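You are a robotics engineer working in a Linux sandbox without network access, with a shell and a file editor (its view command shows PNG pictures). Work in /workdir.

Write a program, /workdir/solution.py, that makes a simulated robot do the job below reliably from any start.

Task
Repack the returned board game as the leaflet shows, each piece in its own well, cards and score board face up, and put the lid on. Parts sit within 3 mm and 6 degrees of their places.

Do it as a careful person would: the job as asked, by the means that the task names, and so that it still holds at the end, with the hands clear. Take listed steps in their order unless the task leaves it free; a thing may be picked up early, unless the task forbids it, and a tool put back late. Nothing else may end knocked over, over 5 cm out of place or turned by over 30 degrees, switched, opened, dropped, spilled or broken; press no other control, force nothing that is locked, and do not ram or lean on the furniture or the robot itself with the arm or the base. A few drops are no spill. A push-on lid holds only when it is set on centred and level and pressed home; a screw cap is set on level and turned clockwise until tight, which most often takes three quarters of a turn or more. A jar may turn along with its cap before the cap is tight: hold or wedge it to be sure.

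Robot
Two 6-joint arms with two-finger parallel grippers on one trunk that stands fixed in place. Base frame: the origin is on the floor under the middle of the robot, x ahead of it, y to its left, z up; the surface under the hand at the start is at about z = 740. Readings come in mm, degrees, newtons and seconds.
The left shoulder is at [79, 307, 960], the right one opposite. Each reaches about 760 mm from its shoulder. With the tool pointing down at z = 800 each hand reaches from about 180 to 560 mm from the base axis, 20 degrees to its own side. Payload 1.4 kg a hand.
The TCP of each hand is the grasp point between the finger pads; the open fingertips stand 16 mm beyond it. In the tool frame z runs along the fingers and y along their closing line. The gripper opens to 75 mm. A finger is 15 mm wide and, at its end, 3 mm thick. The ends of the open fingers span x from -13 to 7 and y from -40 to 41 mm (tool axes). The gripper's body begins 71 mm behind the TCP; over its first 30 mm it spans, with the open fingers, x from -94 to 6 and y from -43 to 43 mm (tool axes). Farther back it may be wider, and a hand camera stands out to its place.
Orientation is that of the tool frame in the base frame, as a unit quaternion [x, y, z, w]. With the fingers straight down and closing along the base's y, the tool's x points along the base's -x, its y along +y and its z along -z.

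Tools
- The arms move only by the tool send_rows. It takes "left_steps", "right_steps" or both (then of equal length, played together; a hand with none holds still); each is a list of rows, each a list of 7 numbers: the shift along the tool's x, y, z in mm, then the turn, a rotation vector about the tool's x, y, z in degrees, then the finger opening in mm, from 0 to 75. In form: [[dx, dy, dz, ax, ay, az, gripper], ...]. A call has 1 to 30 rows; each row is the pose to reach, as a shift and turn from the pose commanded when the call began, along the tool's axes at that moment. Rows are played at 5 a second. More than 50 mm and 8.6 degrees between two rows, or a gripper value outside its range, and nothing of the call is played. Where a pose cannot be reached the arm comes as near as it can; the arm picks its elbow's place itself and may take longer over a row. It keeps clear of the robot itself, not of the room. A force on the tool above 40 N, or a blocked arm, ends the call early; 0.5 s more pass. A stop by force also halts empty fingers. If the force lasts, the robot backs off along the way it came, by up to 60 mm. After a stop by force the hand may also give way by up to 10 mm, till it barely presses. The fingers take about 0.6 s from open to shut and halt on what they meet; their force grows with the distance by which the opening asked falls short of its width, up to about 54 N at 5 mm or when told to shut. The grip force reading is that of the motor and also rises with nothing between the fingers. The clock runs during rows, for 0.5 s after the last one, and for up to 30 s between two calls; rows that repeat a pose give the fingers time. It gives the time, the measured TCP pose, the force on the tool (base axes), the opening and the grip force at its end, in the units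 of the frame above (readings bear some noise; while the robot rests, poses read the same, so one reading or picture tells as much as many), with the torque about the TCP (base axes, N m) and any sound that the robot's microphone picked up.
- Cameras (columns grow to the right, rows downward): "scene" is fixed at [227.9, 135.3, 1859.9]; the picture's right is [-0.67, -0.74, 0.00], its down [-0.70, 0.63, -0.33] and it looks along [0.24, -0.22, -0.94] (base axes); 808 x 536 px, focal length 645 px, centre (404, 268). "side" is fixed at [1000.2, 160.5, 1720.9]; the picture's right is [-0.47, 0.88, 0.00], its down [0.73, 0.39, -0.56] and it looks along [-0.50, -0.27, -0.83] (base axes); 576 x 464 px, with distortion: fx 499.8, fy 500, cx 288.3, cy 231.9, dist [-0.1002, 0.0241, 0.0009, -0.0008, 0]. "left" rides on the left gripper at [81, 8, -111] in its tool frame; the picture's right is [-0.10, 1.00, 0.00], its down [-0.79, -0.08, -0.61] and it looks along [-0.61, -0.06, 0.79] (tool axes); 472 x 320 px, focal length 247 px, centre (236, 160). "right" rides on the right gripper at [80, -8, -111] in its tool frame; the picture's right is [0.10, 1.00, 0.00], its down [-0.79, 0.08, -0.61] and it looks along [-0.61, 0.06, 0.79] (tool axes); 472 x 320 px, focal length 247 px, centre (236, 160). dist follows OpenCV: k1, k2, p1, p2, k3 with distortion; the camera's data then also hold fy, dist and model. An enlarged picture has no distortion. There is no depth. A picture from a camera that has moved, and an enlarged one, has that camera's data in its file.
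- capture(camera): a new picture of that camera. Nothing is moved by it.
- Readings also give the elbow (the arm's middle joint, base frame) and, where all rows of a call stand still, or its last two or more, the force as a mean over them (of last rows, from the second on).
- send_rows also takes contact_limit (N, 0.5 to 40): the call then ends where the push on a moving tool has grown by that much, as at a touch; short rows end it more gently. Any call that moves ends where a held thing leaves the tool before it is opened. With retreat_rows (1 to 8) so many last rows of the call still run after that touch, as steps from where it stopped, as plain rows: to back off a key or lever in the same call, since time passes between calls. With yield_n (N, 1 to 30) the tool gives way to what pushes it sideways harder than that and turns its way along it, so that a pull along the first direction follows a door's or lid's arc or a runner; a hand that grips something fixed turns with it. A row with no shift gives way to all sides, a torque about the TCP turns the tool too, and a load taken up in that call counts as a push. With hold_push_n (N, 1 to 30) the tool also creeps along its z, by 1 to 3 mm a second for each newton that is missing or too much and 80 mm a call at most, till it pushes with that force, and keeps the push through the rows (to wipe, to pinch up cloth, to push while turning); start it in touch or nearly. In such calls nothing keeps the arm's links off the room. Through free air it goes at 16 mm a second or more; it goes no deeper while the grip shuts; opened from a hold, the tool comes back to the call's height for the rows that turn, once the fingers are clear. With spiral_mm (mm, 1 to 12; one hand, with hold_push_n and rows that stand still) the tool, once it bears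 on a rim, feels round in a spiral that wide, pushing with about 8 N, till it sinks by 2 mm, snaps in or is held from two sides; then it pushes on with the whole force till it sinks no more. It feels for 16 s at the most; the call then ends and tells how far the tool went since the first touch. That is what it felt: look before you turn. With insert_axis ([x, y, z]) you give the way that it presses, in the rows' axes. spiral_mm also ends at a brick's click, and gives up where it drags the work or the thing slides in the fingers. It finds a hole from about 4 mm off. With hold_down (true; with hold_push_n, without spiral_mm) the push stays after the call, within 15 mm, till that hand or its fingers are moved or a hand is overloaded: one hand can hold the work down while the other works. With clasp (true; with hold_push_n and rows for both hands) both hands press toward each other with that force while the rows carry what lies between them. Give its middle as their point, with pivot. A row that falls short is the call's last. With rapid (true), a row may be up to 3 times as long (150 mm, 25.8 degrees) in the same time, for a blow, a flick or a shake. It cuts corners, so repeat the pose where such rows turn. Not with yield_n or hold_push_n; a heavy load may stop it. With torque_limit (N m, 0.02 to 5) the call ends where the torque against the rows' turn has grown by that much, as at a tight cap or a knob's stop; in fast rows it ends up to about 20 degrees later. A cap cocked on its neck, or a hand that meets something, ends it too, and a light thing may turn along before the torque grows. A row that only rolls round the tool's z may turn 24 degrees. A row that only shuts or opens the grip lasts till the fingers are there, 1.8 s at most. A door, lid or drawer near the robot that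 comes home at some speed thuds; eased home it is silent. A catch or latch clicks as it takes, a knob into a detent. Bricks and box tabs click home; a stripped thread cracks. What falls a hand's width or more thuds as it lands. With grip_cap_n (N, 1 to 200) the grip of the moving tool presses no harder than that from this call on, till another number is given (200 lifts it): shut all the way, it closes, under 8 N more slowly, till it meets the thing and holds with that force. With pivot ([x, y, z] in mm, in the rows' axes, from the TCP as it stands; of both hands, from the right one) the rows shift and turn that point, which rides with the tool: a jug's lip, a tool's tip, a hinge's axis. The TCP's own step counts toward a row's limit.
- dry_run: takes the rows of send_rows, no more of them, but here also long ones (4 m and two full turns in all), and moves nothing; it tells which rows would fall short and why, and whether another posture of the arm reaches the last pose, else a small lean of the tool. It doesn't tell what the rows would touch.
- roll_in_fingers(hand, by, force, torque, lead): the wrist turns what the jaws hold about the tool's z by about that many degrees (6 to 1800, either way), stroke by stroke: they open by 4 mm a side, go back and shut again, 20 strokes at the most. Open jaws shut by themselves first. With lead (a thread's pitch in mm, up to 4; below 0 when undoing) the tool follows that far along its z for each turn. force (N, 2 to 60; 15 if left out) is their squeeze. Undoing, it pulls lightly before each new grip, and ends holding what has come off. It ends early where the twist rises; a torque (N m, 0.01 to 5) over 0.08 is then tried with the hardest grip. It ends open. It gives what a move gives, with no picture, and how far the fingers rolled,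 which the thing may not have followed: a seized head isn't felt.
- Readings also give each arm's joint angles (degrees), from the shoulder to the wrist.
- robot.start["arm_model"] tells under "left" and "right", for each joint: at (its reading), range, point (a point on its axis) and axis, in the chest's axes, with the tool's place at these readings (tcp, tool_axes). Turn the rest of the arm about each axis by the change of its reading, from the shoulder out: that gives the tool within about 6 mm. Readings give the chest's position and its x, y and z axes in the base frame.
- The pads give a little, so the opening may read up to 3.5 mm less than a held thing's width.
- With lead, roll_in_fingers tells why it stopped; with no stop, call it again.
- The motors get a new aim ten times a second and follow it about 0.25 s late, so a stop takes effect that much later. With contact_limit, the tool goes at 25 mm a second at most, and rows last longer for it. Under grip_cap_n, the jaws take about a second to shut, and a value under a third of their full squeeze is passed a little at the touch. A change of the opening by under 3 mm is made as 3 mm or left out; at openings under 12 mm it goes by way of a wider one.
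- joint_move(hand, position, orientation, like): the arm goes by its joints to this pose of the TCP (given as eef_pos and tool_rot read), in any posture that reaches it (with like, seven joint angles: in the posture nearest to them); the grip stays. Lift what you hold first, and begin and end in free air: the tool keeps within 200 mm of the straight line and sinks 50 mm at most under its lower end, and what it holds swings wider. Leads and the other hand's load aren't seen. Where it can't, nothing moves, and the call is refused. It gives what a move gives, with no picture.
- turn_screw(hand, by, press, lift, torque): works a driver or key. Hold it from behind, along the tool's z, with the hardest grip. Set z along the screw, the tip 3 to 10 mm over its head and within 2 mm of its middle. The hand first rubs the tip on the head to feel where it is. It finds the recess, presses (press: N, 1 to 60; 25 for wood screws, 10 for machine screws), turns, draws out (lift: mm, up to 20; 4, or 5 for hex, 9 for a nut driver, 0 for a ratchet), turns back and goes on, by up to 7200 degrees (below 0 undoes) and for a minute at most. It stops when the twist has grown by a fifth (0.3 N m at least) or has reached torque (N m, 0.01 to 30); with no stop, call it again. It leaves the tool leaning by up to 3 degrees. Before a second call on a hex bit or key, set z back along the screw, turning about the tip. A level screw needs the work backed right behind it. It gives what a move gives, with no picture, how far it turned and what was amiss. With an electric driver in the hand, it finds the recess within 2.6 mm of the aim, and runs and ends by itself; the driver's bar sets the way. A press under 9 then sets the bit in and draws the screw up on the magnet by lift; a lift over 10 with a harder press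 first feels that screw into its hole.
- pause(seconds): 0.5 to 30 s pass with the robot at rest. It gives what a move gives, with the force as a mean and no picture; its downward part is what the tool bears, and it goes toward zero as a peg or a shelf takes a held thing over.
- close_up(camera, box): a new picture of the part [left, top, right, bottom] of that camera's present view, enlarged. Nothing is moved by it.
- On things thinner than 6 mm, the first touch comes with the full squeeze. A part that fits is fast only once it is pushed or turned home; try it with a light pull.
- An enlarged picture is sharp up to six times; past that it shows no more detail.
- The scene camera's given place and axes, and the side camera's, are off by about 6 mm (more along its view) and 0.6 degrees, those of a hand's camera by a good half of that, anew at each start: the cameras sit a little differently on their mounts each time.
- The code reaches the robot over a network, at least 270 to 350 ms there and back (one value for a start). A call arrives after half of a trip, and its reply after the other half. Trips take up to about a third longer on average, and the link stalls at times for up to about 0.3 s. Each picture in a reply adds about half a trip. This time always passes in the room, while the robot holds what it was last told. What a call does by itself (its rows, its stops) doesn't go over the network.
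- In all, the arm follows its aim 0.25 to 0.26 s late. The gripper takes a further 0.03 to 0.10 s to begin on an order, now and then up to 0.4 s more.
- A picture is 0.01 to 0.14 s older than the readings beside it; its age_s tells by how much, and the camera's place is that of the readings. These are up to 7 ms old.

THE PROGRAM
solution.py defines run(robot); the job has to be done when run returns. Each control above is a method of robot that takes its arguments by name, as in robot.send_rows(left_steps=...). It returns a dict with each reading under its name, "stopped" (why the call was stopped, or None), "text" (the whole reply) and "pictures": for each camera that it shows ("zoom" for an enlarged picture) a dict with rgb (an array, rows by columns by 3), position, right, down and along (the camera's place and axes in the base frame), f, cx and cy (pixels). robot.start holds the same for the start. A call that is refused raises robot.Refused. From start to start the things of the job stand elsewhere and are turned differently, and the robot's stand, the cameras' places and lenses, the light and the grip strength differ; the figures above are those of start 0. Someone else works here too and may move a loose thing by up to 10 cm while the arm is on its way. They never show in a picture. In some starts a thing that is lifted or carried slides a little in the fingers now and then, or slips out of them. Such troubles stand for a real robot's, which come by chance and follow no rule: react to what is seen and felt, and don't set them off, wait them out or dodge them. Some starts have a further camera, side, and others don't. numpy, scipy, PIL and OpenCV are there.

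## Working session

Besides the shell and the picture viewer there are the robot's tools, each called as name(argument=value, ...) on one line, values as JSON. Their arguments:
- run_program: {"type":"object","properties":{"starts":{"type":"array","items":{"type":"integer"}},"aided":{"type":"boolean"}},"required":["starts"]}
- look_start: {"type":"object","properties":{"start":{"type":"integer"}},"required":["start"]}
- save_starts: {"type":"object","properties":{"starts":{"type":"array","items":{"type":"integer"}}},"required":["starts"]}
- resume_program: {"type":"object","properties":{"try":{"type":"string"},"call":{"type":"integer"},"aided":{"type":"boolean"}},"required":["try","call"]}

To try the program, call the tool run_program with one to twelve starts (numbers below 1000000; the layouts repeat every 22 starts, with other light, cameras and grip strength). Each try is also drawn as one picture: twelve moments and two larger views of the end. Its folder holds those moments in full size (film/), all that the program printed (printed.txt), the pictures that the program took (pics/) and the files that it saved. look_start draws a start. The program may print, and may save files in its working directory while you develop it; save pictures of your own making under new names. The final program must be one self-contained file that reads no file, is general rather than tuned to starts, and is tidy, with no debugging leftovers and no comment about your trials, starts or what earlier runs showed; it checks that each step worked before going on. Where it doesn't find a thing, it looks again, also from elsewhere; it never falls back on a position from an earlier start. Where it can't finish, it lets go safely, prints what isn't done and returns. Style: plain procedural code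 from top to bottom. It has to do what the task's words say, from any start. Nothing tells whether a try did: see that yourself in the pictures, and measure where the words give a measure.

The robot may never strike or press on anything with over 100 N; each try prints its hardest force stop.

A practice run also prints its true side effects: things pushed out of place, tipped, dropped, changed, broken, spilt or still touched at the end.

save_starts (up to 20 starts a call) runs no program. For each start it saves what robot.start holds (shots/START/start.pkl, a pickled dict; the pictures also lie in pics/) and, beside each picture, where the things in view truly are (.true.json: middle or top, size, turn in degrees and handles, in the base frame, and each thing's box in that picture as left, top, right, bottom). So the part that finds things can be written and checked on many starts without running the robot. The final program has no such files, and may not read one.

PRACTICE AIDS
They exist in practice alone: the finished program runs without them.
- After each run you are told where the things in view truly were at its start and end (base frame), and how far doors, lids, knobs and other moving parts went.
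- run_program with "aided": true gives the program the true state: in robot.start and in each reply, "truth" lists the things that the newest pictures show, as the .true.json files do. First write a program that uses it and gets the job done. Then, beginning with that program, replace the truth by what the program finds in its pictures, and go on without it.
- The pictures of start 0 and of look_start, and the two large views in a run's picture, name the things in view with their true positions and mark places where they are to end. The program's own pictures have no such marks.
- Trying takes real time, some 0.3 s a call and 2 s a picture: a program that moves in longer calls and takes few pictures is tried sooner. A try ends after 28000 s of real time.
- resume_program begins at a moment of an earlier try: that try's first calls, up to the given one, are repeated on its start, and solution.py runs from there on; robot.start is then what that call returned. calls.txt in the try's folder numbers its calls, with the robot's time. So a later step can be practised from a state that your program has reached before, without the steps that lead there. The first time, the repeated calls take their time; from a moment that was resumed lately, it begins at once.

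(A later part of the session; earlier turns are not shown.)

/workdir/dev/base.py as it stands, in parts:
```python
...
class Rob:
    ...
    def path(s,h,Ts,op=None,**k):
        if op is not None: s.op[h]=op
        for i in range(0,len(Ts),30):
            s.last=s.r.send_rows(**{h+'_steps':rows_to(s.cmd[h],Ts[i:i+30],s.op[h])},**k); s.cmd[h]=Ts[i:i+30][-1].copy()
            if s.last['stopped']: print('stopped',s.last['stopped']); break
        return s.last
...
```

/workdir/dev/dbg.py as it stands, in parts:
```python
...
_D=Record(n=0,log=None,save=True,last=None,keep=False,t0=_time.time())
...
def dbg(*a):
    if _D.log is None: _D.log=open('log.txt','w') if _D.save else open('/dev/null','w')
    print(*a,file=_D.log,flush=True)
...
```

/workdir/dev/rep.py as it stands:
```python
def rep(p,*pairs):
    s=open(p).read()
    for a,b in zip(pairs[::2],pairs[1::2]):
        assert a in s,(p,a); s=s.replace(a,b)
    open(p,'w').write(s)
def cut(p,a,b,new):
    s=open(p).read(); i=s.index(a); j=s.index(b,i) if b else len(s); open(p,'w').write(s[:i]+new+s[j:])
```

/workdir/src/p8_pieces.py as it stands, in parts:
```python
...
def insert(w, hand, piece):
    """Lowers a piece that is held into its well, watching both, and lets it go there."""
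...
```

```bash
cd /workdir && cat src/p8_pieces.py src/pz_run.py dev/dbg.py dev/fake.py dev/f.sh dev/build.py
```

```text
# ---------------------------------------------------------------- keeping things in sight

def find_again(w, view, thing, reach):
    """Matches and fits a thing that lies about where it was; tells whether it is there."""
    pose = pose_of(w, thing)
    if pose[2, 3] < TABLE + rest_of(thing, pose)[2, 3] + 4:
        score, start = best_match(w, view, thing, rest_of(thing, pose), pose, reach)
        start, doubt = nearest_turn(thing, start, pose), flat_spread(2, 3)
    else:
        (score, start), doubt = match(w, view, thing, [pose], reach, ground="any")[0], spread(2, 3)
    moved = as_step(inv(pose) @ start) / spread(10, 10)
    dbg("  again", thing.name, round(score, 2), moved * 10)  #DBG
    if score < 0.2:
        return False
    if np.abs(moved).max() > 1:
        suppose(w, thing, start, 4 * doubt)
    loosen(w, thing, doubt)
    return fit(w, view, thing, start, 6 if thing.size.max() > 100 else 3.5, 0.55) >= 0.55


def follow(w, view, thing, need=0.55):
    """Fits a thing that should be where it was, but may have been pushed or have slid in the fingers."""
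    if fit(w, view, thing, need=need, surprise=5) >= need:
        return True
    pose = pose_of(w, thing)
    loosen(w, thing, flat_spread(4, 2) if thing is w.box else spread((2, 2, 3), 6))
    if fit(w, view, thing, reach=5, need=need) >= need:
        return True
    if thing is w.box or not thing.holder:
        return find_again(w, view, thing, 30)
    loosen(w, thing, spread(6, 15))
    return fit(w, view, thing, match(w, view, thing, [pose], 18, facing=True, ground="any")[0][1], 5, need) >= need


def see(w, hand, thing, margin=8.0):
    if not follow(w, view_of(w, hand, thing, margin), thing):
        thing.found = bool(thing.holder)
        raise Trouble("the %s is not where it was" % thing.name)
    if thing is w.box:
        follow_box(w)


def locate(w, hand, thing):
    """Makes sure that nothing has been moved, and finds a thing exactly from the hand above it."""
    w.overview = take_view(w, "scene")
    gone = [other for other in w.things if other.found and not other.packed and not still_there(w, other)]
    if gone or not find_again(w, view_of(w, hand, thing, 24), thing, 22):
        for other in gone or [thing]:
            other.found = False
        raise Trouble("the %s is not where it was" % (gone or [thing])[0].name)


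# ---------------------------------------------------------------- handling the pieces

GRIP_FORCE = 20
CARRY_HEIGHT = BOX_TOP + 14


def take_over(w, hand):
    park(w, other_hand(hand))
    rise(w, hand)


def pick_up(w, hand, piece, grip):
    take_over(w, hand)
    w.arms[hand].opening = min(grip[1] + OPEN_TO_GRIP, 75)
    tool = way_to_thing(w, hand, piece, pose_of(w, piece), grip)[1] @ grip[0]
    travel(w, hand, approach(tool, REACH_IN)[-1])
    locate(w, hand, piece)
    cost, pose = way_to_thing(w, hand, piece, pose_of(w, piece), grip, true_joints(w, hand, tool))
    if not np.isfinite(cost):
        raise Trouble("the %s cannot be gripped as planned" % piece.name)
    way_round = inv(pose_of(w, piece)) @ pose @ grip[0]
    above = extent(piece, pose)[1][2] + 4 - carry(pose @ grip[0], [(0, 0, 16)])[0, 2]
    for distance, mm in ((min(above / 0.88, 40), (1.5, 1.5, 2)), (0, (0.8, 0.8, 1)), (0, (0.5, 0.5, 0.8))):
        goal = approach(pose_of(w, piece) @ way_round, [distance])[0]
        close_in(w, hand, shift(*PAD), goal @ shift(*PAD), mm, 1.5, pace=8 if distance else 4)
        if mm[0] > 0.5:
            see(w, hand, piece)
    dbg("  grip error", as_step(inv(pose_of(w, piece) @ way_round) @ tool_pose(w, hand)) / spread(1, 1))  #DBG
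    set_fingers(w, hand, 0, 3, grip_cap_n=GRIP_FORCE)
    dbg("  width", w.arms[hand].width, grip[1])  #DBG
    if abs(w.arms[hand].width - grip[1] + 1) > 4.5:
        piece.found = False
        raise Trouble("the fingers missed the %s" % piece.name)
    suppose(w, piece, pose_of(w, piece), spread(0.6, 1.5), hand)
    piece.width = grip[1]
    slide(w, hand, approach(tool_pose(w, hand), [22])[0], 6, 0)
    rise(w, hand, CARRY_HEIGHT)
    see_held(w, hand, piece)


def see_held(w, hand, piece):
    if w.arms[hand].width < piece.width / 2:
        raise Trouble("the %s has slipped out of the fingers" % piece.name)
    loosen(w, piece, spread(0.2, 0.4))
    see(w, hand, piece)


def release(w, hand, piece, rest, doubt):
    """Opens the fingers a little, and draws the hand back from a piece that should come to rest at a pose."""
    set_fingers(w, hand, piece.width + OPEN_TO_RELEASE, 2)
    suppose(w, piece, rest, doubt)
    tool = tool_pose(w, hand)
    lead(w, {hand: between(tool, approach(tool, [38])[0], 6, 2)})


def put_down(w, hand, piece, place):
    """Sets a piece that is held down on the mat."""
    tool = place @ inv(w.value[piece.name])
    travel(w, hand, approach(tool, [CARRY_HEIGHT])[0])
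    see_held(w, hand, piece)
    for distance in (10, 0.5):
        goal = approach(place @ inv(w.value[piece.name]), [distance])[0] @ w.value[piece.name]
        close_in(w, hand, w.value[piece.name], goal, (2, 2, 1), 2, pace=8 if distance > 5 else 2.5)
    touch_down(w, hand)
    release(w, hand, piece, place, flat_spread(3, 4))
    piece.found = find_again(w, view_of(w, hand, piece, 24), piece, 22)


def touch_down(w, hand):
    """Lowers the hand till what it holds stands on something."""
    start = tool_pose(w, hand)
    for depth in (3, 6, 9):
        lead(w, {hand: between(tool_pose(w, hand), raised(tool_pose(w, hand), -3), 1.5, 2)})
        dbg("  touch", depth, (start - tool_pose(w, hand))[2, 3], w.arms[hand].force)  #DBG
        if (start - tool_pose(w, hand))[2, 3] < depth - 2:
            return


def misfit(w, piece):
    """How far a piece lies from its seat, along and about the axes of the box."""
    pose = inv(pose_of(w, w.box)) @ pose_of(w, piece)
    seat = nearest_turn(piece, piece.seat, pose)
    if piece.round:
        spin = np.cross(seat[:3, 2], pose[:3, 2])
    else:
        spin = Rotation.from_matrix(pose[:3, :3] @ seat[:3, :3].T).as_rotvec()
    return (pose - seat)[:3, 3], spin / DEG


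def check_seat(w, hand, piece):
    """Looks whether a piece lies in its well."""
    see(w, hand, w.box)
    suppose(w, piece, pose_of(w, w.box) @ nearest_turn(piece, piece.seat, inv(pose_of(w, w.box)) @ pose_of(w, piece)),
            spread((1, 1, 3), 4))
    view = view_of(w, hand, piece, 14)
    fit(w, view, w.box, need=0.5, surprise=5)
    piece.found = fit(w, view, piece, reach=3, need=0.6) >= 0.6
    offset, spin = misfit(w, piece)
    piece.packed = piece.found and np.abs(offset).max() < 2.5 and np.abs(spin).max() < (10 if piece.round else 6)
    dbg("SEAT", piece.name, piece.packed, offset, spin)  #DBG
    return piece.packed


def insert(w, hand, piece):
    """Lowers a piece that is held into its well, watching both, and lets it go there."""
    cost, free = way_to_seat(w, hand, piece, (inv(w.value[piece.name]), piece.width), pose_of(w, w.box))
    if not np.isfinite(cost):
        raise Trouble("the %s is not held so that it can go into its well" % piece.name)
    low, high = extent(piece, free)
    depth = piece.rim - low[2]
    turns = np.array([1.5, 1.5, np.degrees(0.7 / (high - low)[:2].max())])

    def steer(height, mm, aside=(0, 0), tries=3, pace=4.0):
        goal = pose_of(w, w.box) @ shift(*aside, depth + height) @ free
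        close_in(w, hand, w.value[piece.name], goal, mm, turns, tries, pace)

    def look():
        view = view_of(w, hand, piece, 22)
        loosen(w, piece, spread(0.1, 0.3))
        if not (follow(w, view, piece) and follow(w, view, w.box, 0.45)):
            raise Trouble("the %s or the box is lost from sight" % piece.name)
        dbg("  look", as_step(inv(free) @ inv(pose_of(w, w.box)) @ pose_of(w, piece))[3:] / DEG, (inv(pose_of(w, w.box)) @ pose_of(w, piece) - free)[:3, 3] - (0, 0, depth), w.arms[hand].force)  #DBG
        return (inv(pose_of(w, w.box)) @ pose_of(w, piece) - free)[:3, 3] - (0, 0, depth)

    travel(w, hand, raised(pose_of(w, w.box) @ free, CARRY_HEIGHT - low[2]) @ inv(w.value[piece.name]))
    see_held(w, hand, piece)
    see(w, hand, w.box)
    steer(8, 1.0, pace=8)
    see(w, hand, w.box)
    see_held(w, hand, piece)
    toward = (inv(pose_of(w, w.box)) @ tool_pose(w, hand))[:2, 0]
    for aside in np.array([0, 1.0, -1.0, 0, 2.0, -2.0])[:, None] * toward:
        for _ in range(4):
            steer(2, (0.3, 0.3, 0.8), aside)
            if np.abs(look()[:2] - aside).max() < 0.45:
                break
        for height in (0, -2, -4.5):
            steer(max(height, -depth), (0.3, 0.3, 0.5), aside, 1, 1.5)
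        if look()[2] < -2:
            break
        lead(w, {hand: between(tool_pose(w, hand), raised(tool_pose(w, hand), 6), 2, 2)})
    else:
        raise Trouble("the %s does not go into its well" % piece.name)
    for height in np.linspace(-4.5, -depth, int(max(depth - 4.5, 0) / 4) + 2)[1:]:
        steer(height, (0.6, 0.6, 0.5), aside, 1, 2)
    look()  #DBG
    release(w, hand, piece, pose_of(w, piece), spread(2, 4))
    if not check_seat(w, hand, piece):
        raise Trouble("the %s has not settled in its well" % piece.name)


def set_aside(w, piece, entries, keep_clear=(), limit=np.inf):
    """Moves a piece to a better place on the mat, if one is found at a cost under the limit."""
    cost, hand, grip, place = staging_plan(w, piece, entries, keep_clear)
    dbg("STAGE", piece.name, round(cost, 1), hand, None if place is None else place[:3, 3])  #DBG
    if cost < limit:
        pick_up(w, hand, piece, grip)
        put_down(w, hand, piece, place)
    return cost < limit


def make_room(w, piece, keep_clear=()):
    """Moves the nearest neighbour away from a piece that cannot be gripped."""
    place = pose_of(w, piece)[:3, 3]
    others = possible((gaps(place, solids_of(w, [other])[0]), other) for other in w.pieces
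                      if other is not piece and not other.packed)
    for distance, other in others:
        if distance < 190 and set_aside(w, other, [], list(keep_clear) + [(shift(*place), np.full(3, 190.0))]):
            return
    raise Trouble("no hand can grip the %s" % piece.name)


def pack(w, piece):
    """Takes a piece one step towards its well."""
    entries = ways_in(w, piece, pose_of(w, w.box))
    cost, hand, grip = direct_plan(w, piece, pose_of(w, piece), entries)
    dbg("PACK", piece.name, round(cost, 1), hand, grip and np.degrees(np.arccos(-(piece.seat @ grip[0])[2, 2])).round())  #DBG
    if cost > 3 and set_aside(w, piece, entries, limit=cost - 1):
        return
    if not np.isfinite(cost):
        return make_room(w, piece)
    pick_up(w, hand, piece, grip)
    insert(w, hand, piece)


# ---------------------------------------------------------------- the job

def let_go(w):
    """Puts down whatever the hands hold."""
    if w.clasped:
        unclasp_lid(w)
        w.lid.found = False
    for hand, arm in w.arms.items():
        for piece in w.pieces:
            if piece.holder == hand:
                pose = pose_of(w, piece)
                suppose(w, piece, pose, spread(5, 5))
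                piece.found = False
        if arm.opening == 0:
            set_fingers(w, hand, arm.width + 12, 2)


def next_step(w):
    """Does the first thing that is still to do."""
    missing = [thing.name for thing in w.things if not thing.found]
    if missing:
        raise Trouble("not found: " + ", ".join(missing))
    if not box_is_placed(w):
        w.box.tries += 1
        return place_box(w)
    for piece in w.pieces:
        if not piece.packed:
            piece.tries += 1
            return pack(w, piece)
    w.lid.tries += 1
    close_box(w)


def run(robot):
    w = new_world(robot)
    troubles, look_round = 0, True
    while not w.lid.packed and troubles < 4 and max(thing.tries for thing in w.things) < 12:
        try:
            if look_round:
                let_go(w)
                survey(w)
                dbg_state(w)  #DBG
            look_round = False
            next_step(w)
        except Trouble as trouble:
            print("Trouble: %s." % trouble)
            dbg("TROUBLE", trouble)  #DBG
            troubles, look_round = troubles + 1, True
    let_go(w)
    for hand in HANDS:
        park(w, hand)
    left = [thing.name for thing in w.pieces + [w.lid] if not thing.packed]
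    print("Not done: %s." % ", ".join(left) if left else "The game is packed and its lid is on.")
import os as _os, pickle as _pickle, time as _time
_D=Record(n=0,log=None,save=True,last=None,keep=False,t0=_time.time())
np.set_printoptions(precision=2,suppress=True,linewidth=200)
def dbg(*a):
    if _D.log is None: _D.log=open('log.txt','w') if _D.save else open('/dev/null','w')
    print(*a,file=_D.log,flush=True)
def dbg_fit(w,view,thing,L):
    _D.n+=1; _D.last=L
    st=as_step(inv(L['expected'])@L['pose']); R=L['world'][:3,:3]
    dbg('  fit',_D.n,view.camera,thing.name,'f%d n%d share %.2f'%(view.f,len(L['points']),L['share']),'step',R@st[:3],R@st[3:]/DEG,'chi %.1f'%np.sqrt(st@inv(L['prior'])@st),'' if L['share']>=L['need'] else 'REJECT')
    im=np.clip(view.rgb[...,::-1],0,255).astype(np.uint8).copy()
    for u,e,c in zip(project(view,carry(L['pose'],L['points'])),L['errors'],L['clear']):
        cv2.circle(im,(int(u[0]*4-2),int(u[1]*4-2)),3,(0,255,0) if abs(e)<L['tolerance'] and c>.3 else (255,0,255),-1,cv2.LINE_AA,2)
    cv2.putText(im,'%d %s %.2f'%(_D.n,thing.name,L['share']),(4,16),0,.55,(255,255,255),1,cv2.LINE_AA)
    _D.im=im
    if _D.save:
        _os.makedirs('dbg',exist_ok=True); cv2.imwrite('dbg/%04d.jpg'%_D.n,im,[1,85])
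        if _D.keep: _pickle.dump(dict(view=Record(**{**view.__dict__,'rgb':np.round(view.rgb).astype(np.uint8)}),name=thing.name,pose=L['pose'],expected=L['expected'],prior=L['prior'],outlines=L['outlines'],camera=L['camera'],solids=L['solids'],share=L['share'],held=thing.holder,width={h:a.width for h,a in w.arms.items()},mount=w.value.get(view.camera)),open('dbg/%04d.pkl'%_D.n,'wb'))
def dbg_play(w,paths,reply):
    for h in paths:
        e=as_step(inv(w.arms[h].command)@read_pose(reply,h))
        if reply['stopped'] or norm(e[:3])>6 or 'short' in reply['text']: dbg('  play',h,'t=%.0f'%reply['clock'],'err',w.arms[h].command[:3,:3]@e[:3],'F',reply[h+'_wrist_force'],reply['stopped'],reply['text'][:200] if 'short' in reply['text'] else '')
def dbg_state(w):
    for h in HANDS: dbg(h,'off',w.value[h+' offset']/DEG,'base',as_step(shift(*-shoulder(h))@w.value[h+' base'])/spread(1,1),'mount',w.value[h][:3,3],'given',w.arms[h].mount[:3,3])
    for t in w.things: dbg('   ',t.name,t.found and (pose_of(w,t)[:3,3],round(yaw_of(pose_of(w,t))/DEG,1),round(pose_of(w,t)[2,2],2)),'packed' if t.packed else '')
    dbg('leaflet',w.leaflet and (w.leaflet[0][:3,3],yaw_of(w.leaflet[0])/DEG,w.leaflet[1]))
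"""planning-only test: things are teleported"""
import sys,pickle,time; sys.path[:0]=['/workdir','/workdir/dev']
from solution import *
import solution as S, lay
from mont import mont
S._D.save=False
class Fake:
    def __init__(s,st): s.start=st
def world(s,rng=None):
    st=pickle.load(open(f'/workdir/shots/{s%22}/start.pkl','rb')); w=new_world(Fake(st)); L=list(lay.LAY[s%22]); w.leaflet=shift(876,0,890),np.array([150.,226,150])
    for t in w.things:
        key={'cards':'pack'}.get(t.name.split()[-1],t.name.split()[-1]); x=[x for x in L if x['name'].endswith(key)][0]; L.remove(x)
        suppose(w,t,on_table(*x['centre'][:2],x['yaw']*DEG)@t.rests[0],flat_spread(1,1))
    return w
log=[]
def tilt(T): return '%+d'%(np.degrees(np.arcsin(-T[2,0])))
def pick_up(w,h,p,g):
    c,P=way_to_thing(w,h,p,pose_of(w,p),g); log.append('%s:%s%s'%(p.name[:3],h[0],tilt(P@g[0]))); p.g=g
def put_down(w,h,p,P): log.append('>'); suppose(w,p,P,flat_spread(1,1))
def insert(w,h,p): p.packed=True; follow_box(w)
def drag_box(w,way,h,g): log.append('DRAG%s%d'%(h[0],len(way))); suppose(w,w.box,way[-1],flat_spread(1,1))
def lift_lid_on(w,t): log.append('LID %.1f %s'%(clasp_plan(w,pose_of(w,w.lid))[0],list(t.values()))); w.lid.packed=True
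class Pulled(Exception): pass
_dp=S.dragging_plan
def dp(w,t,way,g,o):
    r=_dp(w,t,way,g,o)
    if r and t is w.lid: suppose(w,t,way[r[2]-1],flat_spread(1,1)); log.append('PULL%s%d %s'%(r[0][0],r[2],way[r[2]-1][:2,3].round())); raise Pulled
    return r
S.pick_up,S.put_down,S.insert,S.drag_box,S.lift_lid_on,S.press_lid,S.dragging_plan=pick_up,put_down,insert,drag_box,lift_lid_on,(lambda w:0),dp
if __name__=='__main__':
  for s in map(int,sys.argv[1:]):
    w=world(s); log.clear(); t0=time.time()
    try:
        for k in range(40):
            try: next_step(w)
            except Pulled: pass
            if w.lid.packed: break
        else: log.append('LOOP')
    except Trouble as e: log.append('TROUBLE '+str(e))
    print(s,'%.0fs'%(time.time()-t0),pose_of(w,w.box)[:2,3].round(),' '.join(log).replace(' >','>')[:420],flush=True)
export OMP_NUM_THREADS=1 OPENBLAS_NUM_THREADS=1; cd /workdir
(timeout 550 python dev/fake.py $1 > /tmp/a 2>&1 & timeout 550 python dev/fake.py $2 > /tmp/b 2>&1; wait; cat /tmp/a /tmp/b | sed 's/ [a-z]*:[lr][-+][012]*0 / /g; s/ [a-z]*:[lr][-+][012]*0 / /g;s/ [a-z]*:[lr][-+][012]*0 / /g' | cut -c1-230)
import sys,glob,re
final='final' in sys.argv
src=''.join(open(f).read() for f in sorted(glob.glob('/workdir/src/p*.py')))
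if final: src=''.join(l for l in src.splitlines(True) if '#DBG' not in l)
else: src+='\n\n'+open('/workdir/dev/dbg.py').read()
src=src.rstrip()+'\n'
for a in sys.argv[1:]:
    if a.endswith('.py'): src+='\n\n'+open(a).read()
open('/workdir/solution.py','w').write(src)
print(len(src.splitlines()),'lines')
```

```bash
cd /workdir && cat src/p9_box.py
```

```text
# ---------------------------------------------------------------- pulling the box within reach

WORK_PLACES = [(x, y) for x in (310, 340) for y in (0, 40, -40, 80, -80)]
# In which parts of its way a thing is shifted along x, shifted along y, and turned.
TIMINGS = [((0, 1), (0, 1), (0, 1)), ((0, 0.6), (0.4, 1), (0, 1)), ((0, 0.5), (0, 0.5), (0.5, 1)),
           ((0.5, 1), (0.5, 1), (0, 0.5)), ((0, 0.7), (0, 0.7), (0.3, 1)), ((0, 1), (0, 1), (0.5, 0.95))]


def work_yaw(w):
    """The box is turned as the lid lies, so that the lid need not be."""
    if w.work_yaw is None:
        w.work_yaw = np.round(yaw_of(pose_of(w, w.lid)) / (90 * DEG)) * 90 * DEG
    return w.work_yaw


def box_is_placed(w):
    pose, slack = pose_of(w, w.box), 25 if any(piece.packed for piece in w.pieces) else 10
    return (abs(pose[0, 3] - 325) < 15 + slack and abs(pose[1, 3]) < 80 + slack
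            and abs(wrapped(yaw_of(pose) - work_yaw(w))) < 0.6 * slack * DEG)


def ground_way(start, place, spin, timing):
    shares = ramp(np.linspace(0, 1, 50)[:, None], *np.transpose(timing))
    way = turn(Z, spin * shares[:, 2]) @ shift(*-start[:3, 3]) @ start
    way[:, :3, 3] = start[:3, 3] + np.r_[place - start[:2, 3], 0] * shares
    return way


def is_hit(thing, way, solids, margin):
    """Whether a thing that is dragged along a way comes nearer to solids than the margin, and than it is."""
    gap = clearance(way, footprint(thing), solids)
    return gap.min() < min(margin, gap[0] - 1)


def box_ways(w):
    """Ways of the box to a work place, each with its cost and the pieces that stand in it."""
    start = pose_of(w, w.box)
    spin = wrapped(work_yaw(w) - yaw_of(start))
    fixed = solids_of(w, [w.lid]) + [w.leaflet]
    options = []
    for spin in [spin] + [spin - np.copysign(2 * np.pi, spin)] * int(abs(spin) > 110 * DEG):
        for x, y in WORK_PLACES:
            for timing in TIMINGS:
                way = ground_way(start, np.array([x, y]), spin, timing)
                blockers = [piece for piece in w.pieces
                            if not piece.packed and is_hit(w.box, way, solids_of(w, [piece]), 13)]
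                cost = 3 * len(blockers) + 20 * is_hit(w.box, way, fixed, 8) + abs(spin) / 2
                options.append((cost + (x - 310) / 30 + (y / 60) ** 2 + 0.1 * TIMINGS.index(timing), way, blockers))
    return possible(options)


def dragging_plan(w, thing, way, grips, opening):
    """The hand and the grip that take a thing farthest along a way, and how many of its poses they reach."""
    options = []
    for hand in HANDS:
        costs = strain(w, hand, way @ np.array(grips)[:, None])
        for grip, cost in zip(grips, costs):
            reached = int(np.argmin(np.r_[np.isfinite(cost), False]))
            if reached:
                options += [(cost[:end].max() + 2 * (1 + grip[2, 2]) + 8 * (1 - end / len(way)), hand, grip, end)
                            for end in {reached, reached * 4 // 5, reached // 2} if end > len(way) / 8]
    held = [thing] + [piece for piece in w.pieces if piece.packed and thing is w.box]
    others, balls = obstacles(w, held), hand_points(opening)
    for _, hand, grip, end in possible(options)[:150]:
        tools = way[:end] @ grip
        ways = approach(tools[[0, -1]], REACH_IN)
        if (np.isfinite(strain(w, hand, ways)).all() and clearance(ways[0], balls, solids_of(w, held)).min() > -0.5
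                and clearance(np.concatenate([tools, *ways]), balls, others).min() > 6):
            return hand, grip, end
    return None


def drag_box(w, way, hand, grip):
    take_over(w, hand)
    w.arms[hand].opening = 20.0
    travel(w, hand, approach(way[0] @ grip, [90])[0])
    locate(w, hand, w.box)
    for distance in (22, 0):
        goal = approach(pose_of(w, w.box) @ grip, [distance])[0]
        close_in(w, hand, shift(*PAD), goal @ shift(*PAD), 1.5, 2, pace=8)
        if distance:
            see(w, hand, w.box)
    set_fingers(w, hand, 0, 3, grip_cap_n=45)
    tools = [tool_pose(w, hand)]
    for pose in way[:0:-4][::-1]:
        tools += between(tools[-1], pose @ grip, 10, 4)
    suppose(w, w.box, way[-1], flat_spread(8, 5))
    lead(w, {hand: tools[1:]}, 2)
    close_in(w, hand, inv(grip), way[-1], (5, 5, 50), (90, 90, 2), 2)
    moved = tool_pose(w, hand) @ inv(grip)
    suppose(w, w.box, on_table(*moved[:2, 3], yaw_of(moved)), flat_spread(6, 4))
    follow_box(w)
    set_fingers(w, hand, 20, 2)
    slide(w, hand, approach(tool_pose(w, hand), [75])[0], 10)
    locate(w, hand, w.box)
    follow_box(w)


def place_box(w):
    """Takes the box one step towards a place that both hands reach well."""
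    for cost, way, blockers in box_ways(w)[:25]:
        dbg("BOX", round(cost, 1), way[-1][:2, 3], [b.name for b in blockers])  #DBG
        if blockers:
            swept = [(raised(pose, 20), w.box.size / 2 + 8) for pose in way[::-5]]
            for piece in blockers:
                if set_aside(w, piece, ways_in(w, piece, way[-1]), swept):
                    return
            return make_room(w, blockers[0], swept)
        plan = dragging_plan(w, w.box, way, [grip for grip, _ in w.box.grips], 20)
        if plan:
            hand, grip, end = plan
            dbg("DRAG", hand, end, grip[:3, 3], np.degrees(np.arccos(-grip[2, 2])).round())  #DBG
            return drag_box(w, way[:end], hand, grip)
    make_room(w, w.box)


# ---------------------------------------------------------------- the lid

SQUEEZE = 15.0
LID_HALF_HEIGHT = LID_SIZE[2] / 2


def clasp_tip(hand):
    """The outer edge of the inner fingertip, with which a wide open hand bears on the lid's side."""
    return np.array([1, -40.4 * HANDS[hand], 16])


def clasp_grip(w, hand, tilt, gap):
    """The tool's pose in the lid's frame, with its fingertip a gap away from the lid's side."""
    side = HANDS[hand]
    across = turn(Z, 90 * DEG - work_yaw(w))
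    half = np.abs(across[:2, 0]) @ LID_SIZE[:2] / 2
    return (across @ shift(side * (half + gap), 0, 8) @ turn(Y, 10 * DEG * side) @ turn(Z, -90 * DEG)
            @ turn(Y, -tilt * DEG) @ DOWN @ shift(*-clasp_tip(hand)))


def clasp_plan(w, lid):
    """The cost of lifting the lid from a pose onto the box between both hands, and each hand's tilt."""
    seat = pose_of(w, w.box) @ w.lid.seat
    poses = np.array([lid, raised(lid, 90), raised(seat, 70), seat])
    total, tilts = 0, {}
    for hand in HANDS:
        options = []
        for tilt in (12, 0, 22):
            tools = np.concatenate([poses @ clasp_grip(w, hand, tilt, gap) for gap in (18, -SQUEEZE)])
            cost = strain(w, hand, tools).max() + 0.02 * abs(tilt - 12)
            if np.isfinite(cost) and clearance(tools[:2], hand_points(75), solids_of(w, [w.box]) + [w.leaflet]).min() > 8:
                options.append((cost, tilt))
        cost, tilts[hand] = min(options, default=(np.inf, 0))
        total += cost
    return total, tilts


def top_grips(reaches=(0, 30)):
    """Tool poses in the lid's frame with both open fingertips on its top."""
    return [turn(Z, yaw) @ shift(-reach, 0, LID_HALF_HEIGHT) @ turn(Y, -tilt * DEG) @ DOWN @ shift(-FINGER_FRONT, 0, -16)
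            for yaw in around(16) for reach in reaches for tilt in (10 + reach / 3, 25 + reach / 3, 38 + reach / 3)]


def pull_lid(w):
    """Slides the lid, by its top, to where both hands can lift it."""
    start = pose_of(w, w.lid)
    spin = wrapped(work_yaw(w) - yaw_of(start))
    fixed = solids_of(w, [w.box]) + [w.leaflet]
    options = []
    for x in range(340, 581, 30):
        for y in range(-260, 261, 40):
            ways = [ground_way(start, np.array([x, y]), spin, timing) for timing in TIMINGS[:2]]
            cost = clasp_plan(w, ways[0][-1])[0] + norm((x, y) - start[:2, 3]) / 300
            options += [(cost, way) for way in ways if np.isfinite(cost) and not is_hit(w.lid, way, fixed, 16)][:1]
    for cost, way in possible(options)[:8]:
        plan = dragging_plan(w, w.lid, way, top_grips(), 75)
        if plan:
            break
    else:
        raise Trouble("no hand can pull the lid within reach")
    hand, grip, end = plan
    dbg("PULL", round(cost, 1), hand, end, way[-1][:2, 3], np.degrees(np.arccos(-grip[2, 2])).round())  #DBG
    take_over(w, hand)
    w.arms[hand].opening = 75.0
    travel(w, hand, approach(start @ grip, REACH_IN)[-1])
    locate(w, hand, w.lid)
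    close_in(w, hand, np.eye(4), raised(pose_of(w, w.lid) @ grip, 3), 3, 2, pace=8)
    tools = [tool_pose(w, hand)]
    for pose in [pose_of(w, w.lid), *way[end - 1:6:-7][::-1]]:
        tools += between(tools[-1], raised(pose @ grip, -14), 5 if len(tools) == 1 else 8, 3)
    w.lid.found = False
    lead(w, {hand: tools[1:]}, 3)
    moved = tool_pose(w, hand) @ inv(grip)
    suppose(w, w.lid, on_table(*moved[:2, 3], yaw_of(moved)) @ w.lid.rests[0], flat_spread(15, 8))
    slide(w, hand, approach(tool_pose(w, hand), [75])[0], 10)
    park(w, hand)
    w.lid.found = find_again(w, view_of(w, "scene", w.lid, 50), w.lid, 45)


def pair_pose(w):
    """A frame between the two fingertips that clasp the lid."""
    left, right = (tool_pose(w, hand) @ shift(*clasp_tip(hand)) for hand in HANDS)
    across = (left - right)[:3, 3]
    ahead = np.cross(across, (left + right)[:3, 2])
    axes = np.stack([across, ahead, np.cross(across, ahead)], 1)
    pose = shift(*(left + right)[:3, 3] / 2)
    pose[:3, :3] = axes / norm(axes, axis=0)
    return pose


def move_lid(w, goal, pace, degrees=(0.4, 0.4, 0.12)):
    """Carries the clasped lid to a pose."""
    start, held = pose_of(w, w.lid), inv(pair_pose(w)) @ pose_of(w, w.lid)
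    way = between(start, correction(start, goal, degrees) @ start, pace, 1.5)
    lead(w, {hand: [pose @ inv(start) @ tool_pose(w, hand) for pose in way] for hand in HANDS}, 2)
    suppose(w, w.lid, pair_pose(w) @ held, spread(0.6 + 0.03 * norm((goal - start)[:3, 3]), 0.3 + 0.03 * len(way)))


def see_lid(w):
    """Looks at the lid and the box with all cameras, and gives the lid's shift and turn from its seat."""
    seen = 0
    for camera in ("left", "right", "scene"):
        view = take_view(w, camera) if camera in HANDS else view_of(w, camera, w.lid, 15)
        fit(w, view, w.box, reach=3, need=0.6)
        seen += fit(w, view, w.lid, reach=4, need=0.55) >= 0.55
    if seen < 2:
        raise Trouble("the lid is not where it should be")
    off = as_step(inv(pose_of(w, w.box) @ w.lid.seat) @ pose_of(w, w.lid)) / spread(1, 1)
    dbg("LID", off, [w.arms[h].force for h in HANDS])  #DBG
    return off


def clasp_lid(w, tilts):
    for hand in HANDS:
        w.arms[hand].opening = 75.0
        rise(w, hand)
        travel(w, hand, raised(pose_of(w, w.lid) @ clasp_grip(w, hand, tilts[hand], 18), 75))
        locate(w, hand, w.lid)
    for hand in HANDS:
        tip = shift(*clasp_tip(hand))
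        for gap, height in ((14, 12), (6, 0)):
            goal = raised(pose_of(w, w.lid) @ clasp_grip(w, hand, tilts[hand], gap), height)
            close_in(w, hand, tip, goal @ tip, 1.5, 1, pace=8)
            if height:
                see(w, hand, w.lid)
    lead(w, {hand: [pose_of(w, w.lid) @ clasp_grip(w, hand, tilts[hand], gap) for gap in np.linspace(5, -SQUEEZE, 10)]
             for hand in HANDS}, 2)
    w.clasped = True
    loosen(w, w.lid, flat_spread(3, 1))
    see_lid(w)


def unclasp_lid(w):
    """Moves the hands apart and up."""
    outward = pair_pose(w)[:3, 0]
    w.clasped = False
    for move in (lambda side: shift(*outward * side * (SQUEEZE + 12)), lambda side: shift(z=70)):
        lead(w, {hand: between(tool_pose(w, hand), move(side) @ tool_pose(w, hand), 4, 2) for hand, side in HANDS.items()})


def lift_lid_on(w, tilts):
    def above_rim(height):
        return raised(pose_of(w, w.box) @ w.lid.seat, 2 * LID_HALF_HEIGHT - WALL + height)

    for hand in HANDS:
        park(w, hand)
    see(w, "scene", w.box, 20)
    clasp_lid(w, tilts)
    lying = pose_of(w, w.lid)
    for _ in range(2):
        move_lid(w, raised(lying, TABLE + CARRY_HEIGHT + 10 + LID_HALF_HEIGHT - lying[2, 3]), 6)
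    see_lid(w)
    move_lid(w, above_rim(24), 8)
    move_lid(w, above_rim(9), 4)
    rim = 2 * LID_HALF_HEIGHT - WALL
    for _ in range(6):
        for _ in range(6):
            off = see_lid(w)
            if np.abs(off[:2]).max() + 2 * abs(off[5]) < 0.7 and off[2] < rim + 5 and np.abs(off[3:5]).max() < 0.8:
                break
            move_lid(w, above_rim(3), 2)
        for height in (0, -3, -7):
            move_lid(w, above_rim(height), 1.5)
        off = see_lid(w)
        if off[2] < rim - 3 and np.abs(off[3:5]).max() < 2:
            break
        move_lid(w, raised(pose_of(w, w.lid), 12), 3)
    else:
        raise Trouble("the lid does not go over the box")
    for height in (-15, -23, -rim):
        move_lid(w, above_rim(height), 2, 1.5)
    see_lid(w)  #DBG
    unclasp_lid(w)
    suppose(w, w.lid, pose_of(w, w.lid), spread((1, 1, 5), 1.5))


def press_lid(w):
    """Presses the lid home with two fingertips, and looks whether it is."""
    lid = pose_of(w, w.lid)
    plans = [(*best_way(w, hand, approach(lid @ np.array(top_grips([0])), REACH_IN), 75, [], obstacles(w, w.things)), hand)
             for hand in HANDS]
    _, k, hand = min(plans)
    grip = top_grips([0])[k]
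    take_over(w, hand)
    travel(w, hand, approach(lid @ grip, REACH_IN)[-1])
    see(w, hand, w.lid)
    close_in(w, hand, np.eye(4), raised(pose_of(w, w.lid) @ grip, 2), 2, 2, pace=8)
    tool = tool_pose(w, hand)
    lead(w, {hand: between(tool, raised(pose_of(w, w.box) @ w.lid.seat @ grip, -25), 3, 2)}, 4)
    dbg("PRESS", w.arms[hand].force, (tool - tool_pose(w, hand))[:3, 3])  #DBG
    slide(w, hand, approach(tool, REACH_IN)[-1], 8)
    suppose(w, w.lid, pose_of(w, w.box) @ w.lid.seat, spread((1, 1, 4), 1.5))
    off = see_lid(w)
    w.lid.packed = abs(off[2]) < 2.5 and np.abs(off[3:]).max() < 1.2


def close_box(w):
    """Takes the lid one step towards its place on the box."""
    cost, tilts = clasp_plan(w, pose_of(w, w.lid))
    dbg("CLASP", round(cost, 1), tilts, pose_of(w, w.lid)[:3, 3], yaw_of(pose_of(w, w.lid)) / DEG)  #DBG
    if cost > 1 + w.lid.tries / 2:
        return pull_lid(w)
    lift_lid_on(w, tilts)
    press_lid(w)
```

View /workdir/start0/pics/000_scene.png

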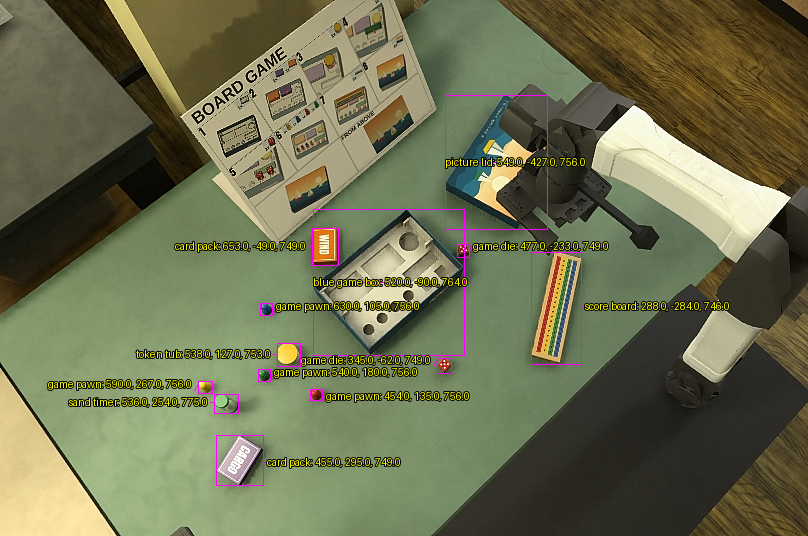

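```bash
cd /workdir && python - <<'E'
import sys; sys.path.insert(0,'dev')
from rep import *
rep('dev/dbg.py',"""        if reply['stopped'] or norm(e[:3])>6 or 'short' in reply['text']: dbg('  play',h,'t=%.0f'%reply['clock'],'err',w.arms[h].command[:3,:3]@e[:3],'F',reply[h+'_wrist_force'],reply['stopped'],reply['text'][:200] if 'short' in reply['text'] else '')""",
"""        bad=reply['stopped'] or [k for k in reply if 'out of reach' in k]
        if bad or norm(reply[h+'_wrist_force'])>14: dbg('  play',h,'t=%.0f'%reply['clock'],'err',w.arms[h].command[:3,:3]@e[:3],'F',reply[h+'_wrist_force'],bad or '')
    _D.clock=reply['clock']""")
rep('dev/dbg.py',"print(*a,file=_D.log,flush=True)","print(*a,*(['t=%.0f/%.0f'%(getattr(_D,'clock',0),_time.time()-_D.t0)] if a and str(a[0]).isupper() else []),file=_D.log,flush=True)")
E
python dev/build.py
```

```text
2039 lines
```

run_program(starts=[0])

```text
start 0: the program ran to its end; ended at 396 s after 191 calls; force stops 0; side effects: none; picture: runs/020_start0/film.png
truly, at the start (base frame, mm): blue game box middle [520.0, -90.0, 764.0], turned -90.0 degrees; game pawn middle [540.0, 180.0, 756.0], turned 149.0 degrees; game pawn middle [454.0, 135.0, 756.0], turned -132.0 degrees; game pawn middle [630.0, 105.0, 756.0], turned -15.0 degrees; game pawn middle [590.0, 267.0, 756.0], turned -69.0 degrees; game die middle [345.0, -62.0, 749.0], turned 5.0 degrees; game die middle [477.0, -233.0, 749.0], turned -30.0 degrees; sand timer middle [536.0, 254.0, 775.0], turned -60.0 degrees; token tub middle [538.0, 127.0, 753.0], turned 75.0 degrees; card pack middle [653.0, -49.0, 749.0], turned 141.0 degrees; card pack middle [455.0, 295.0, 749.0], turned 108.0 degrees; score board middle [288.0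, -284.0, 746.0], turned -58.0 degrees; picture lid middle [549.0, -427.0, 756.0], turned 106.0 degrees
truly, at the end (base frame, mm): blue game box middle [313.0, -1.0, 764.0], turned 90.0 degrees; game pawn middle [540.0, 180.0, 756.0], turned 149.0 degrees; game pawn middle [454.0, 135.0, 756.0], turned -132.0 degrees; game pawn middle [630.0, 105.0, 756.0], turned -15.0 degrees; game pawn middle [590.0, 267.0, 756.0], turned -69.0 degrees; game die middle [412.0, -280.0, 749.0], turned 0.0 degrees; game die middle [477.0, -233.0, 749.0], turned -30.0 degrees; sand timer middle [536.0, 254.0, 775.0], turned -60.0 degrees; token tub middle [538.0, 127.0, 753.0], turned 75.0 degrees; card pack middle [637.0, -69.0, 749.0], turned 140.0 degrees; card pack middle [455.0, 295.0, 749.0], turned 108.0 degrees; score board middle [288.0, -284.0, 746.0], turned -58.0 degrees; picture lid middle [549.0, -427.0, 756.0], turned 106.0 degrees
Trouble: the box is not where it was.
Trouble: a pose is out of the right hand's reach.
Trouble: a pose is out of the right hand's reach.
Trouble: a pose is out of the right hand's reach.
Not done: orange cards, purple cards, tub, timer, first die, second die, green pawn, red pawn, blue pawn, yellow pawn, score board, lid.
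```

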